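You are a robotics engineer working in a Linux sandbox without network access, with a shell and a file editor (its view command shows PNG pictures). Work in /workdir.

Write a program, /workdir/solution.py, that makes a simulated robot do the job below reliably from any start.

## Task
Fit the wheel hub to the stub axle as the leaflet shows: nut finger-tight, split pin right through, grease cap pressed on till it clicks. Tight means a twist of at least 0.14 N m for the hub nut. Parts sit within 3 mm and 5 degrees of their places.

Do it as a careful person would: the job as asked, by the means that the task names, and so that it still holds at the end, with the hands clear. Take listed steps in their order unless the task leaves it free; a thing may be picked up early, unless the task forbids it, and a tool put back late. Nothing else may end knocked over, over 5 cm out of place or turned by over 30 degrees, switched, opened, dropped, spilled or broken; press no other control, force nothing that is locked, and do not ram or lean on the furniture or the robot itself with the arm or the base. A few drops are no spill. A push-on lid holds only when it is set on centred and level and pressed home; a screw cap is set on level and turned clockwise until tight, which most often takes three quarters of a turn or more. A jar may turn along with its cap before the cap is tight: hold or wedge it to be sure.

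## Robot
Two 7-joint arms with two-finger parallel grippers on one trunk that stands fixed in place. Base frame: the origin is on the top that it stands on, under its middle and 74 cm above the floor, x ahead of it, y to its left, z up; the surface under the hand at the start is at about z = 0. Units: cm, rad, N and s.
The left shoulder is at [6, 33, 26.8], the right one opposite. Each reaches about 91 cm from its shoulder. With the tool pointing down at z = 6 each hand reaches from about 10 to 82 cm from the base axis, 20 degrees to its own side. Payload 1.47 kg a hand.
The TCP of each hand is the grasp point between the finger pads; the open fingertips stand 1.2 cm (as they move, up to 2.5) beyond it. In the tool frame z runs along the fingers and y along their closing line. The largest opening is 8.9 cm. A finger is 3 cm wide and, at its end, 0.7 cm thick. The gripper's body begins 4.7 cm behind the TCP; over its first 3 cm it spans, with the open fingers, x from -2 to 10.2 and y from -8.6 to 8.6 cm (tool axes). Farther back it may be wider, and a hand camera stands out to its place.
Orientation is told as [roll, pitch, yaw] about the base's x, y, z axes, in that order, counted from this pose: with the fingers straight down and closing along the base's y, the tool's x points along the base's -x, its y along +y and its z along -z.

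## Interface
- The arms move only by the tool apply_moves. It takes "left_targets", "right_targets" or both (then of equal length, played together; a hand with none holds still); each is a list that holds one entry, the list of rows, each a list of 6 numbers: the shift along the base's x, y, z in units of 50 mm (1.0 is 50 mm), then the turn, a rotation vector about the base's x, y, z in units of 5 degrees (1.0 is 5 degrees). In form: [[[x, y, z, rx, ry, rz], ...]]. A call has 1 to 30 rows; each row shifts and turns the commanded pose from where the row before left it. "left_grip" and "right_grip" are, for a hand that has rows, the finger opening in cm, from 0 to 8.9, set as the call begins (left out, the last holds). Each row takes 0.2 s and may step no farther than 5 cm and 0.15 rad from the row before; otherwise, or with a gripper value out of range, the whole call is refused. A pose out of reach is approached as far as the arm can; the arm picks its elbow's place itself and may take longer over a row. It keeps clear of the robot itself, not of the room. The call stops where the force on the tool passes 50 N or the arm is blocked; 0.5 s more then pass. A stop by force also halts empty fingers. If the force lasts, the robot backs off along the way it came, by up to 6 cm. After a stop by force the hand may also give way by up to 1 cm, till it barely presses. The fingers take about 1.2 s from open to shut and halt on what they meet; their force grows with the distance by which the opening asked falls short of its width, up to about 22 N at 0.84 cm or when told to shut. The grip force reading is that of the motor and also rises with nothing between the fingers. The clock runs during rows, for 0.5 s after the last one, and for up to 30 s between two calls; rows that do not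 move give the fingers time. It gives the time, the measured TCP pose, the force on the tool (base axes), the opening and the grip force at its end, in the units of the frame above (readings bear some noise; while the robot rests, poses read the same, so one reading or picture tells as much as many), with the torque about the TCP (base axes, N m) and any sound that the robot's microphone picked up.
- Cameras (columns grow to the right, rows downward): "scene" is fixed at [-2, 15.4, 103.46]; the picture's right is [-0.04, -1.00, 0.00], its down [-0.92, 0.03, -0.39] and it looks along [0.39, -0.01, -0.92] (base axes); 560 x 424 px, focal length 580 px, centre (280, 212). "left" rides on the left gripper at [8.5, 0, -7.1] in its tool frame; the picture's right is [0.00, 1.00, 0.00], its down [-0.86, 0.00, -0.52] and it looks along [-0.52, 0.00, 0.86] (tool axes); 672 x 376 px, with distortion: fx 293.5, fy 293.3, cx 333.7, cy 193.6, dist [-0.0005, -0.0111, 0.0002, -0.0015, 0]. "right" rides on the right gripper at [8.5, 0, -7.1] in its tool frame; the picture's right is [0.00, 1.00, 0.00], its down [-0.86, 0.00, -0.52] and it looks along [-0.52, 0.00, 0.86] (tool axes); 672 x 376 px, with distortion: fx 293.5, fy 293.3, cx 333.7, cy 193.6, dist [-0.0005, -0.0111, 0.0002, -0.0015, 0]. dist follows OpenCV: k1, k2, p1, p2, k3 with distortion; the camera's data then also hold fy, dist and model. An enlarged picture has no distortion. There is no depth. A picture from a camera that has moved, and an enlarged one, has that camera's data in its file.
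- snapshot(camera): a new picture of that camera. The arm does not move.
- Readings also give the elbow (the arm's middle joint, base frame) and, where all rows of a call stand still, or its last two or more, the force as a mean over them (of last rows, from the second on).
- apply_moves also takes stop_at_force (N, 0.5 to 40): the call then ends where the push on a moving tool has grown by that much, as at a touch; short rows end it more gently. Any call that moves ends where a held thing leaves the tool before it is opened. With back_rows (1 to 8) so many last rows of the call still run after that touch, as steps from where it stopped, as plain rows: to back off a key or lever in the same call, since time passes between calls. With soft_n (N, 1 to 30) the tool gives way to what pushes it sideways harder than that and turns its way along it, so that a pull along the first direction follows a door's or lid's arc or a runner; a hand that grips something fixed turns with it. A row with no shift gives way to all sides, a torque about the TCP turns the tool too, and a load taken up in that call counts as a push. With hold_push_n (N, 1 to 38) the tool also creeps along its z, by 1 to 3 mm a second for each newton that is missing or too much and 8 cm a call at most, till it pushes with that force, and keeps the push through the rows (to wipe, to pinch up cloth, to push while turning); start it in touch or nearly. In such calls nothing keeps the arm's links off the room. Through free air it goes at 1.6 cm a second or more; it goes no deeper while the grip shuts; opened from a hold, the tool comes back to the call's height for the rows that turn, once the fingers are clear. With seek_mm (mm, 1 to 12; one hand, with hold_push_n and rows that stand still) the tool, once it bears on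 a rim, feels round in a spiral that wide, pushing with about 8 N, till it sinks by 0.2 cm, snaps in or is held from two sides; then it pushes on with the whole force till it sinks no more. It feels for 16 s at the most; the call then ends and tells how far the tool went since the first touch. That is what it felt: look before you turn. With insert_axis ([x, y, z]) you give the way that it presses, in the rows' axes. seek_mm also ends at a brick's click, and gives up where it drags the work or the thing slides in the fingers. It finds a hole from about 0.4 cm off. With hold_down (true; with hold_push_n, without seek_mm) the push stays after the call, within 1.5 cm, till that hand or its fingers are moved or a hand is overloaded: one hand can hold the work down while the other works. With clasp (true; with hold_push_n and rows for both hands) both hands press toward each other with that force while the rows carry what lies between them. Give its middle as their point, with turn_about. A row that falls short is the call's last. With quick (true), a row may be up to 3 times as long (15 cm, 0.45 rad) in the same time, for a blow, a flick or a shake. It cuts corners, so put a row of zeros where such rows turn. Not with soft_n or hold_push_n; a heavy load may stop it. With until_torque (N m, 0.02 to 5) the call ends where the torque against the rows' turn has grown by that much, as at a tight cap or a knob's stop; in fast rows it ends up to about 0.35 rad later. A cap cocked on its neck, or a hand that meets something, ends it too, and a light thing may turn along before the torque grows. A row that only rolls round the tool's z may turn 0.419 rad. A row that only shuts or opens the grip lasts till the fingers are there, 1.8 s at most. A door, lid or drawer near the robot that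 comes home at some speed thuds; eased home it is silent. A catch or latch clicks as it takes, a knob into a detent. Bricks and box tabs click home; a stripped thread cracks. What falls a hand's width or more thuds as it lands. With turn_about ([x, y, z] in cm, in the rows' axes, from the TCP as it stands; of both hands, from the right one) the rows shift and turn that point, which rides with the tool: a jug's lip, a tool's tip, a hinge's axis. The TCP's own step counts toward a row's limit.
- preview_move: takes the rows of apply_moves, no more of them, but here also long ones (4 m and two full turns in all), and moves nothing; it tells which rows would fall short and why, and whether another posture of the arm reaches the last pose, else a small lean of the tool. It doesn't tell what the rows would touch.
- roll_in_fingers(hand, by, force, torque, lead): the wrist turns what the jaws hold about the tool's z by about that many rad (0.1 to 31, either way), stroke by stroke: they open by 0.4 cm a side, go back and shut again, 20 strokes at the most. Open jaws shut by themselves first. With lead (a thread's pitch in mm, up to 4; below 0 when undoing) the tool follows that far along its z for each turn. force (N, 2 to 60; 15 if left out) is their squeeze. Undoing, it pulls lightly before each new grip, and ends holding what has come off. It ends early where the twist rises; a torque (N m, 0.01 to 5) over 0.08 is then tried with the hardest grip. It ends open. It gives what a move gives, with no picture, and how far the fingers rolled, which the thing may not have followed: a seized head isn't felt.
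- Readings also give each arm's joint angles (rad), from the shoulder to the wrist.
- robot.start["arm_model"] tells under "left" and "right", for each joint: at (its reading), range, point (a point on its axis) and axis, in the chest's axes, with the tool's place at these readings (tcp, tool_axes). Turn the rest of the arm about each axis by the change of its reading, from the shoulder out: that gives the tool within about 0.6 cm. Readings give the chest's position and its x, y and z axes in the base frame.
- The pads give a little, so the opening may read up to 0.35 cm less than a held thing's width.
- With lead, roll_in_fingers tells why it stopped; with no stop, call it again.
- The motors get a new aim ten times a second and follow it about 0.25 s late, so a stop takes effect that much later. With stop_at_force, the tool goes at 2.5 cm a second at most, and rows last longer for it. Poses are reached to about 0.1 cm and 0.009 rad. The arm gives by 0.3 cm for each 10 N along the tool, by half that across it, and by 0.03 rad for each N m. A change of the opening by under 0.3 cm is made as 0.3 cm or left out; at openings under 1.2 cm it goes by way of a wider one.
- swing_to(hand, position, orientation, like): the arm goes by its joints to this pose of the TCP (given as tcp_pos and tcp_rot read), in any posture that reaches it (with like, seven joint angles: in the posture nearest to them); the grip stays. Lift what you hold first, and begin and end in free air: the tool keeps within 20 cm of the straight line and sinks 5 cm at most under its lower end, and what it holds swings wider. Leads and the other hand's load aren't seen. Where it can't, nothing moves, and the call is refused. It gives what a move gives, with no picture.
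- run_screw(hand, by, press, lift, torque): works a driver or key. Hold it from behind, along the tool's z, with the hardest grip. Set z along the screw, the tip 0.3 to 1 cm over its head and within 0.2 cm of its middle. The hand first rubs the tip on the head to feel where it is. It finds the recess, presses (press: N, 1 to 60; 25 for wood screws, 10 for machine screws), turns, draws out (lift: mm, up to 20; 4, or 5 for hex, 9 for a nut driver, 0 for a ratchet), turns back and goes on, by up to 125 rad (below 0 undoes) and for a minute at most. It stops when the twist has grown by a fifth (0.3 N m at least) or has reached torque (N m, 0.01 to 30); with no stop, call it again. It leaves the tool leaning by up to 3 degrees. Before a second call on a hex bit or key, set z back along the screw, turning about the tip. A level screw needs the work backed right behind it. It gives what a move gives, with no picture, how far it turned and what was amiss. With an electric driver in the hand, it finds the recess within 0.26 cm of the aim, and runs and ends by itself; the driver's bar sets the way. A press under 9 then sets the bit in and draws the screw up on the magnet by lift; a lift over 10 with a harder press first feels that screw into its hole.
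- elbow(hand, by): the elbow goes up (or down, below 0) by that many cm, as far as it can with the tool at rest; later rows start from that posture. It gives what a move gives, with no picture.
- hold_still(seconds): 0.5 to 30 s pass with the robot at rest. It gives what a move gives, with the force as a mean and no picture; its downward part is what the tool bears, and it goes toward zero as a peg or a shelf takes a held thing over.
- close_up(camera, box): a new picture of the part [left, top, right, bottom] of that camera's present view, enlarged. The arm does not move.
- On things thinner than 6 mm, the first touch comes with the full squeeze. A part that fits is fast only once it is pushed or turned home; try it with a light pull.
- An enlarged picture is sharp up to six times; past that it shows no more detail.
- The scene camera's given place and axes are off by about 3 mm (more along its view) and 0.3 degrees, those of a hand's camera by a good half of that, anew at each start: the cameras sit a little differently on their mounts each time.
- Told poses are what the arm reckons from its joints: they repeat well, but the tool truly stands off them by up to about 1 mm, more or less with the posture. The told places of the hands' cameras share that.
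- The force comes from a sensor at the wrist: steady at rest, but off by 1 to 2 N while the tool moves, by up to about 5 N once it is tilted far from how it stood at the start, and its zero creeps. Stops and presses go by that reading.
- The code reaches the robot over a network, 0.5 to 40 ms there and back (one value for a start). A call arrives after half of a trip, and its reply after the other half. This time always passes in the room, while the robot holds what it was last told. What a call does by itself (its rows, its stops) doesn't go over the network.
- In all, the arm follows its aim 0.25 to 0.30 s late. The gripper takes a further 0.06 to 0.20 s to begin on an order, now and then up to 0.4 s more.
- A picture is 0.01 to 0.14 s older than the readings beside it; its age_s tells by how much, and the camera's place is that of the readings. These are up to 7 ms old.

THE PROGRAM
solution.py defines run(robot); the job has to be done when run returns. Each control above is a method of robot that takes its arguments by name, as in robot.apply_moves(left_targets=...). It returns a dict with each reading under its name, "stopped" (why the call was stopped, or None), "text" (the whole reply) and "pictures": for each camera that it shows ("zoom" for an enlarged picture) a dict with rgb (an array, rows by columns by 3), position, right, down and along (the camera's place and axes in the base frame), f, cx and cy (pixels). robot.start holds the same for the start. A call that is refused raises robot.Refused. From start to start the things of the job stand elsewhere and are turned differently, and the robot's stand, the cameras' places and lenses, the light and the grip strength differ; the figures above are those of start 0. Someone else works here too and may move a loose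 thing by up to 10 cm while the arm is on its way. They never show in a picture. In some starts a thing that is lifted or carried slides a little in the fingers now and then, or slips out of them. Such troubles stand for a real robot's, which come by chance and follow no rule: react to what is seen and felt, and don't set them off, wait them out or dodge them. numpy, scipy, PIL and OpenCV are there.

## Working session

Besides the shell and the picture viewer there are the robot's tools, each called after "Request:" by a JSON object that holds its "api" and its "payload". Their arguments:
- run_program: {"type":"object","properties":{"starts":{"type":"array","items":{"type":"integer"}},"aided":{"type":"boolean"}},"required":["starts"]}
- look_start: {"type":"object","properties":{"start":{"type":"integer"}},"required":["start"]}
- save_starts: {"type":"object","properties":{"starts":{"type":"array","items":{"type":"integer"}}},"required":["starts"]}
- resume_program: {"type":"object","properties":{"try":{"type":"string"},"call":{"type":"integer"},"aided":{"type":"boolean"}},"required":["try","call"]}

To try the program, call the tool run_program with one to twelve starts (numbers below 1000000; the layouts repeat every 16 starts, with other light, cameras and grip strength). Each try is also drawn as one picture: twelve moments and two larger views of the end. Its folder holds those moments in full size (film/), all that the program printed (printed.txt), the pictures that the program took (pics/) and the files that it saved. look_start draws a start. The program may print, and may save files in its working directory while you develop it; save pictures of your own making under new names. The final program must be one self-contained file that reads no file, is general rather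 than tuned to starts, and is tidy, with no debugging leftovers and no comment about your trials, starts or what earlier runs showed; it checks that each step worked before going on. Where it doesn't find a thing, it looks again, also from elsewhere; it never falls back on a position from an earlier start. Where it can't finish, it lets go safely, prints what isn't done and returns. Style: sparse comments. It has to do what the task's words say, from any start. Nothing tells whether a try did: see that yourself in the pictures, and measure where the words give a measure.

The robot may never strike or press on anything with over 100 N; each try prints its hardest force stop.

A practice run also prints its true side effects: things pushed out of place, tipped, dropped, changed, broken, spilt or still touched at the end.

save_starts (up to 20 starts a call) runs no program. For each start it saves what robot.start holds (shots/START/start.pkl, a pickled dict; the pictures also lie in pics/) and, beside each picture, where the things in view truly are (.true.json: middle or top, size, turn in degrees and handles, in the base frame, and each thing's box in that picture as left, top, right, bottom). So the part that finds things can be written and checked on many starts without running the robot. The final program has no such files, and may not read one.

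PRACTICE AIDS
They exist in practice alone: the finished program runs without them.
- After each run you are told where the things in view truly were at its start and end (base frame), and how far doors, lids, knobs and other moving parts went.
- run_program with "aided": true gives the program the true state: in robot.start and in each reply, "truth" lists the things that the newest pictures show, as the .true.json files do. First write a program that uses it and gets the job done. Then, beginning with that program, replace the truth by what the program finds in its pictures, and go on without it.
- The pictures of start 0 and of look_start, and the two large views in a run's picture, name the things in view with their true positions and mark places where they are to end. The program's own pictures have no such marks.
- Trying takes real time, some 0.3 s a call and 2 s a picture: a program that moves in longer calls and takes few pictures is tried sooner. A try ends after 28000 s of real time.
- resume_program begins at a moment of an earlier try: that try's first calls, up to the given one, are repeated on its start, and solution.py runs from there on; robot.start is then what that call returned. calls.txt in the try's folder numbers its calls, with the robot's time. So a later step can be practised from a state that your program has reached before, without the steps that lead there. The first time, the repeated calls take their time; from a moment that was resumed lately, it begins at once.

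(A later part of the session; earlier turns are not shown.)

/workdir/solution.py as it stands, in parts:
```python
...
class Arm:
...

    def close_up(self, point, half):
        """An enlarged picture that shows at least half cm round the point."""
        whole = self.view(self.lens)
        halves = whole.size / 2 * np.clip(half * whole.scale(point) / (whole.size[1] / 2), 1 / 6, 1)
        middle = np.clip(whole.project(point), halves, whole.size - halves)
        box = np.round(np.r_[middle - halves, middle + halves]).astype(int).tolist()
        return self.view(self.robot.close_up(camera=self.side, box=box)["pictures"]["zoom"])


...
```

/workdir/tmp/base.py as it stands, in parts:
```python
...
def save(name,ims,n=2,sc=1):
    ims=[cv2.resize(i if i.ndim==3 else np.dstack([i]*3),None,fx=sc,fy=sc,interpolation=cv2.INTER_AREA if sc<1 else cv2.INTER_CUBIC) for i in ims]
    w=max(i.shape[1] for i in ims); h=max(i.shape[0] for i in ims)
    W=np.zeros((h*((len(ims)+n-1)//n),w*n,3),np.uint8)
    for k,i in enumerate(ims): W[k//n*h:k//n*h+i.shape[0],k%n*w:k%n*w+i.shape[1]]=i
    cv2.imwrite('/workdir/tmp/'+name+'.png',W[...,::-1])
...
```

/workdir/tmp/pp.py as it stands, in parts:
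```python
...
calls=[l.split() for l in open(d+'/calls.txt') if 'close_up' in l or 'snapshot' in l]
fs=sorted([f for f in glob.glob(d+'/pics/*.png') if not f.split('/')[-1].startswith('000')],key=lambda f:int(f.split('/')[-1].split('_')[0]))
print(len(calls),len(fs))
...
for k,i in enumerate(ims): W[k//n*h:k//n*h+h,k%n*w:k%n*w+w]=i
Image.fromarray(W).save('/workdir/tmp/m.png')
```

Request:
{"api": "resume_program", "payload": {"try": "074_start179", "call": 492, "aided": true}}

```text
start 179: the program ran to its end; ended at 799 s after 15 calls; force stops 0; side effects: none; picture: runs/076_start179/film.png
truly, at the start (base frame, cm): brown grease seal middle [14.5, 24.8, 0.4], turned -71.0 degrees; large taper bearing middle [37.4, 47.8, 0.8], turned 4.0 degrees; black bearing spacer middle [30.0, 44.7, 1.1], turned 105.0 degrees; wheel hub middle [29.5, 33.2, 2.7], turned -29.0 degrees; small taper bearing middle [19.7, 61.1, 0.7], turned -19.0 degrees; thrust washer middle [22.0, 3.4, 1.5], turned -118.0 degrees; slotted nut lock middle [11.5, -4.0, 0.9], turned -28.0 degrees; split pin middle [19.0, -2.0, 1.5], turned -118.0 degrees; orange centring ring middle [25.1, -12.9, 0.5], turned 69.0 degrees; hub nut middle [4.7, 17.2, 0.5], turned -38.0 degrees; grease cap middle [20.3, 13.5, 1.9], turned -40.0 degrees; leaflet middle [52.9, 17.7, 13.3], turned -100.0 degrees; ribbed parts rest middle [20.4, 0.5, 0.7], turned -118.0 degrees
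truly, at the end (base frame, cm): large taper bearing middle [25.0, 23.0, 5.8], turned -60.0 degrees; black bearing spacer middle [25.0, 23.0, 7.6], turned 30.0 degrees; wheel hub middle [25.0, 22.9, 7.8], turned -92.0 degrees; orange centring ring middle [25.0, 22.9, 8.6], turned 140.0 degrees; grease cap middle [25.0, 23.0, 11.8], turned 52.0 degrees; leaflet middle [52.9, 17.7, 13.3], turned -100.0 degrees; ribbed parts rest middle [20.4, 0.5, 0.7], turned -119.0 degrees
[24.96, 22.97, 18.07] [0.002, 0.001, 3.129]
[24.97, 22.97, 18.06] [0.8, 0.8, -1.6] 6.04 None []
[24.96, 23.0, 13.74] [0.8, 0.8, -1.3] 6.04 None []
[24.96, 22.98, 13.76] [0.7, 0.6, -1.1] 4.91 None []
[24.96, 22.98, 13.76] [0.7, 0.5, -1.1] 4.91 None []
[24.96, 22.98, 13.76] [1.0, 0.5, -1.0] 4.91 None []
[24.96, 22.98, 13.76] [0.9, 0.5, -1.1] 4.91 None []
[24.96, 22.98, 13.76] [1.6, 0.1, -4.4] 4.91 None []
[24.96, 22.98, 13.76] [1.4, 0.0, -4.6] 4.91 None []
[24.94, 22.99, 13.76] [1.2, 0.4, -7.4] 4.91 None []
[24.94, 22.99, 13.76] [0.8, 0.6, -7.6] 4.91 None []
[24.94, 22.99, 13.76] [0.7, 0.7, -7.5] 4.91 None []
[24.91, 23.01, 13.77] [1.0, 0.8, -10.9] 4.91 None []
[25.01, 23.0, 13.77] [-1.7, 1.5, -1.3] 4.91 None []
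[24.95, 22.99, 13.74] [1.1, 0.8, -1.4] 6.01 None []
[24.99, 23.03, 20.73] [1.0, 0.7, -1.7] 6.01 None []
```

```bash
cd /workdir && cp tmp/final_072.py solution.py && python3 - <<'P'
import glob,numpy as np,cv2
from PIL import Image
S=[161,162,163,164,165,166,167,174,177,178,179]
ims=[];rows=[]
for s in S:
    d=f'runs/074_start{s}'
    fs=sorted(glob.glob(d+'/film/*.png'))
    a,b=[np.array(Image.open(f).convert('RGB')) for f in (fs[0],fs[-1])]
    im=np.hstack([cv2.resize(x,(270,225),interpolation=cv2.INTER_AREA) for x in (a,b)])
    cv2.putText(im,str(s),(5,25),0,0.9,(255,255,0),2); ims.append(im)
    print(s, repr(open(d+'/printed.txt').read()), [l.split()[1] for l in open(d+'/calls.txt') if 'snapshot' in l and float(l.split()[1])>92])
ims.append(np.zeros_like(ims[0]))
Image.fromarray(np.vstack([np.hstack(ims[k:k+3]) for k in range(0,12,3)])).save('tmp/ends.png')
P
```

```text
161 '' ['164.4']
162 '' ['216.7']
163 '' ['128.8', '214.2']
164 '' ['118.0', '281.6', '559.4', '628.1', '695.3', '815.4']
165 '' []
166 '' ['131.1', '176.9', '581.8']
167 '' ['136.1', '177.8', '341.8', '414.4', '487.4']
174 '' ['116.6']
177 '' ['161.3']
178 '' ['109.9', '194.3', '349.7', '422.5']
179 '' ['126.2', '345.3', '585.5', '710.4']
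```

View /workdir/tmp/ends.png

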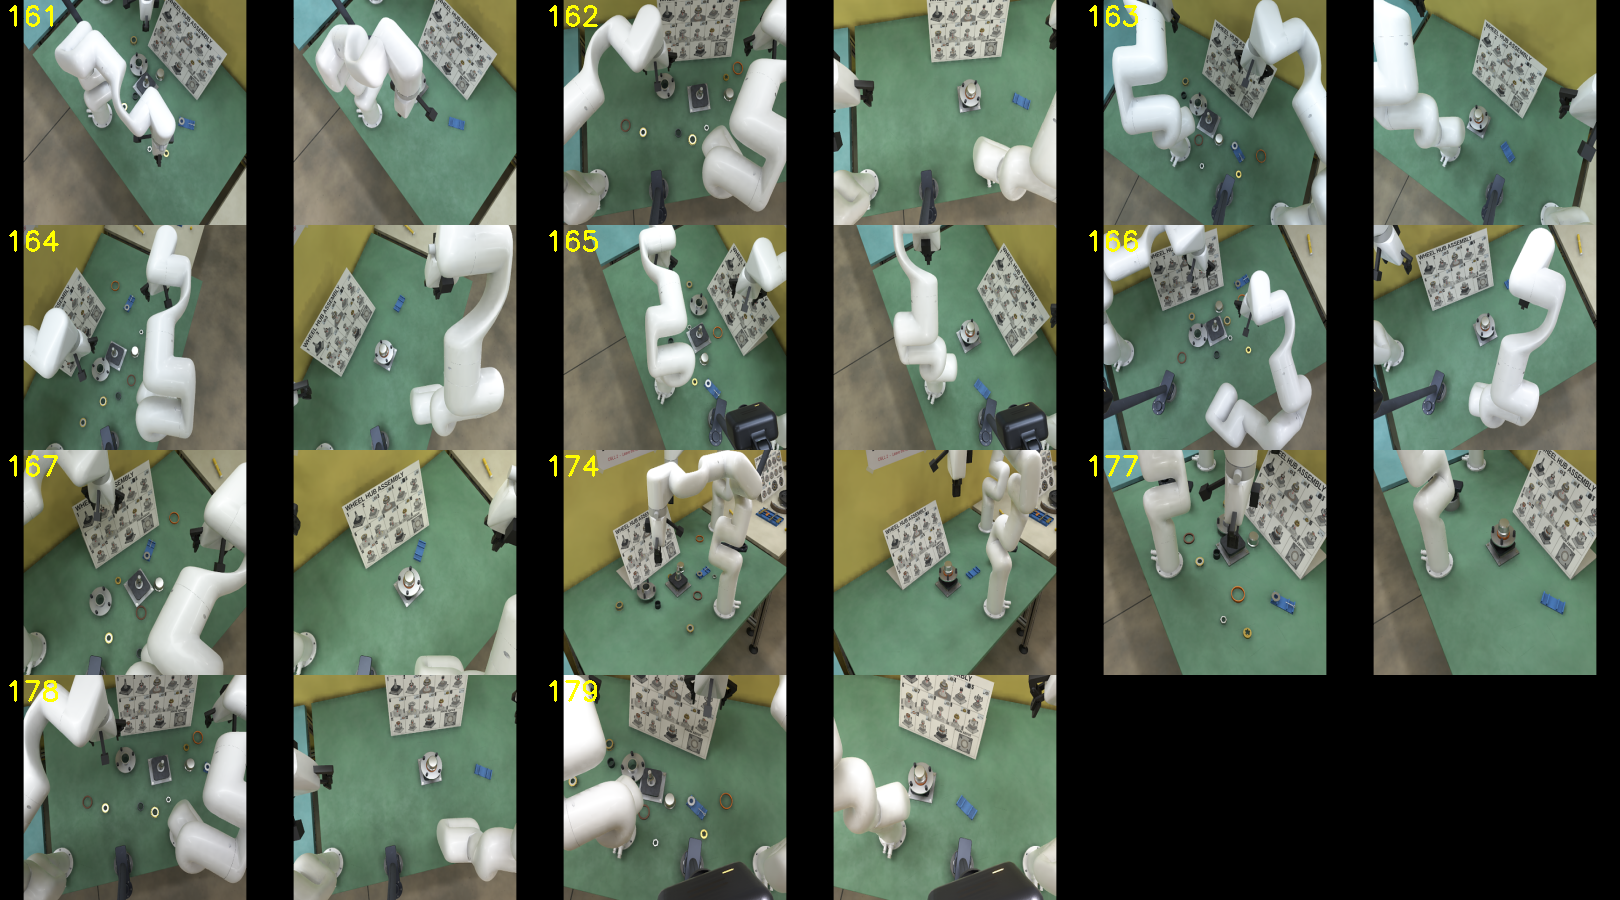

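```bash
cd /workdir && python3 - <<'P'
import glob,numpy as np,cv2
from PIL import Image
S=[161,162,163,164,165,166,167,174,177,178,179]
def load(s):
    d=f'runs/074_start{s}'
    allc=[l.split() for l in open(d+'/calls.txt')]
    calls=[c for c in allc if c[3] in('close_up','snapshot')]
    fs=sorted([f for f in glob.glob(d+'/pics/*.png') if not f.split('/')[-1].startswith('000')],key=lambda f:int(f.split('/')[-1].split('_')[0]))
    return allc,calls,fs
def tile(f,text,k):
    im=np.array(Image.open(f).convert('RGB')); im=cv2.resize(im[:,110:560],(450,376))
    cv2.putText(im,text,(5,45),0,1.6,(255,255,0),3); return cv2.resize(im,None,fx=k,fy=k,interpolation=cv2.INTER_AREA)
pins=[];ev=[]
for s in S:
    allc,calls,fs=load(s)
    # the picture of the seated ring: the last one with much orange and brass and no dark fingers
    for c,f in list(zip(calls,fs))[::-1]:
        if 'zoom' not in f: continue
        im=np.array(Image.open(f).convert('RGB'))[:,110:560].astype(int); r,g,b=im.transpose(2,0,1)
        orange=((r>1.6*g)&(r>70)).mean(); brass=((r>1.8*b)&(g>1.5*b)&(r<1.45*g)&(r>70)).mean(); dark=(im.max(2)<40).mean()
        if orange>0.02 and brass>0.05 and dark<0.1: pins.append(tile(f,str(s),.55)); break
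    for k,c in enumerate(calls):
        if c[3]=='snapshot' and float(c[1])>92:
            ev.append(np.hstack([tile(fs[k-1],f'{s} {float(calls[k-1][1]):.0f}',.3),tile(fs[k+1],f'{float(calls[k+1][1]):.0f}',.3)]))
def grid(ims,n):
    ims=ims+[np.zeros_like(ims[0])]*(-len(ims)%n); return np.vstack([np.hstack(ims[k:k+n]) for k in range(0,len(ims),n)])
a,b=grid(pins,6),grid(ev,5); w=max(a.shape[1],b.shape[1])
Image.fromarray(np.vstack([np.pad(x,((0,6),(0,w-x.shape[1]),(0,0))) for x in (a,b)])).save('tmp/m.png'); print(len(pins),len(ev))
P
cmp solution.py runs/074_start180/solution.py && cmp solution.py runs/072_start149/solution.py && echo "solution.py is the tested file"
```

```text
11 28
solution.py is the tested file
```

View /workdir/tmp/m.png

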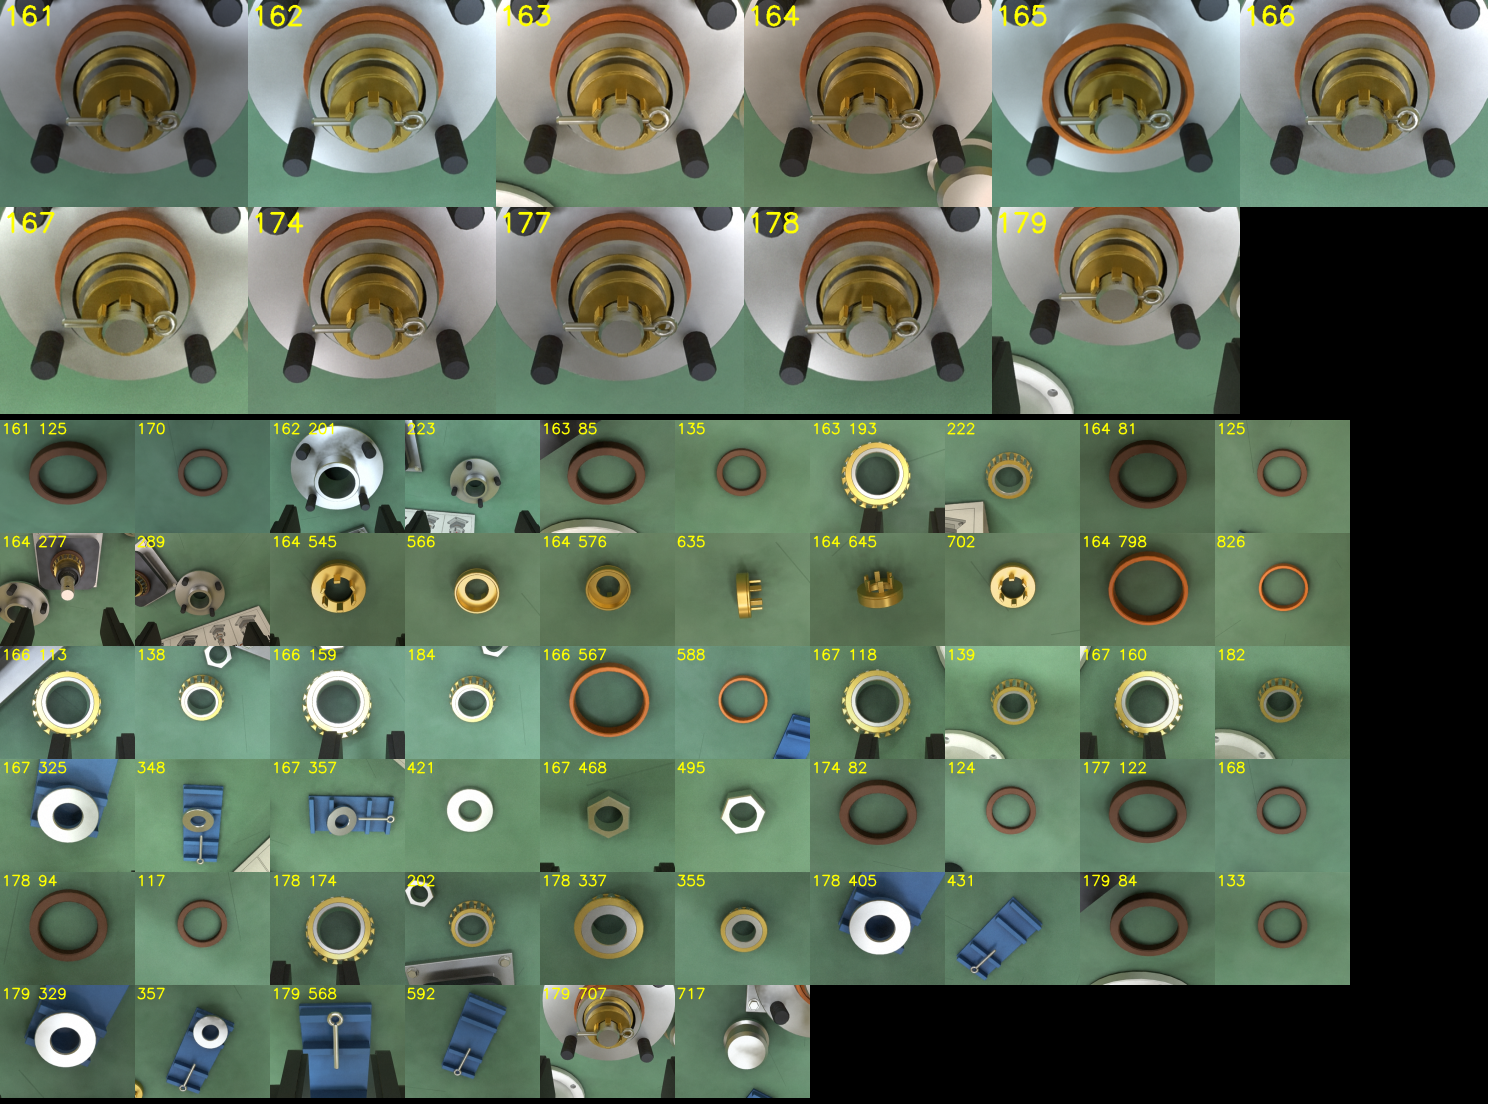

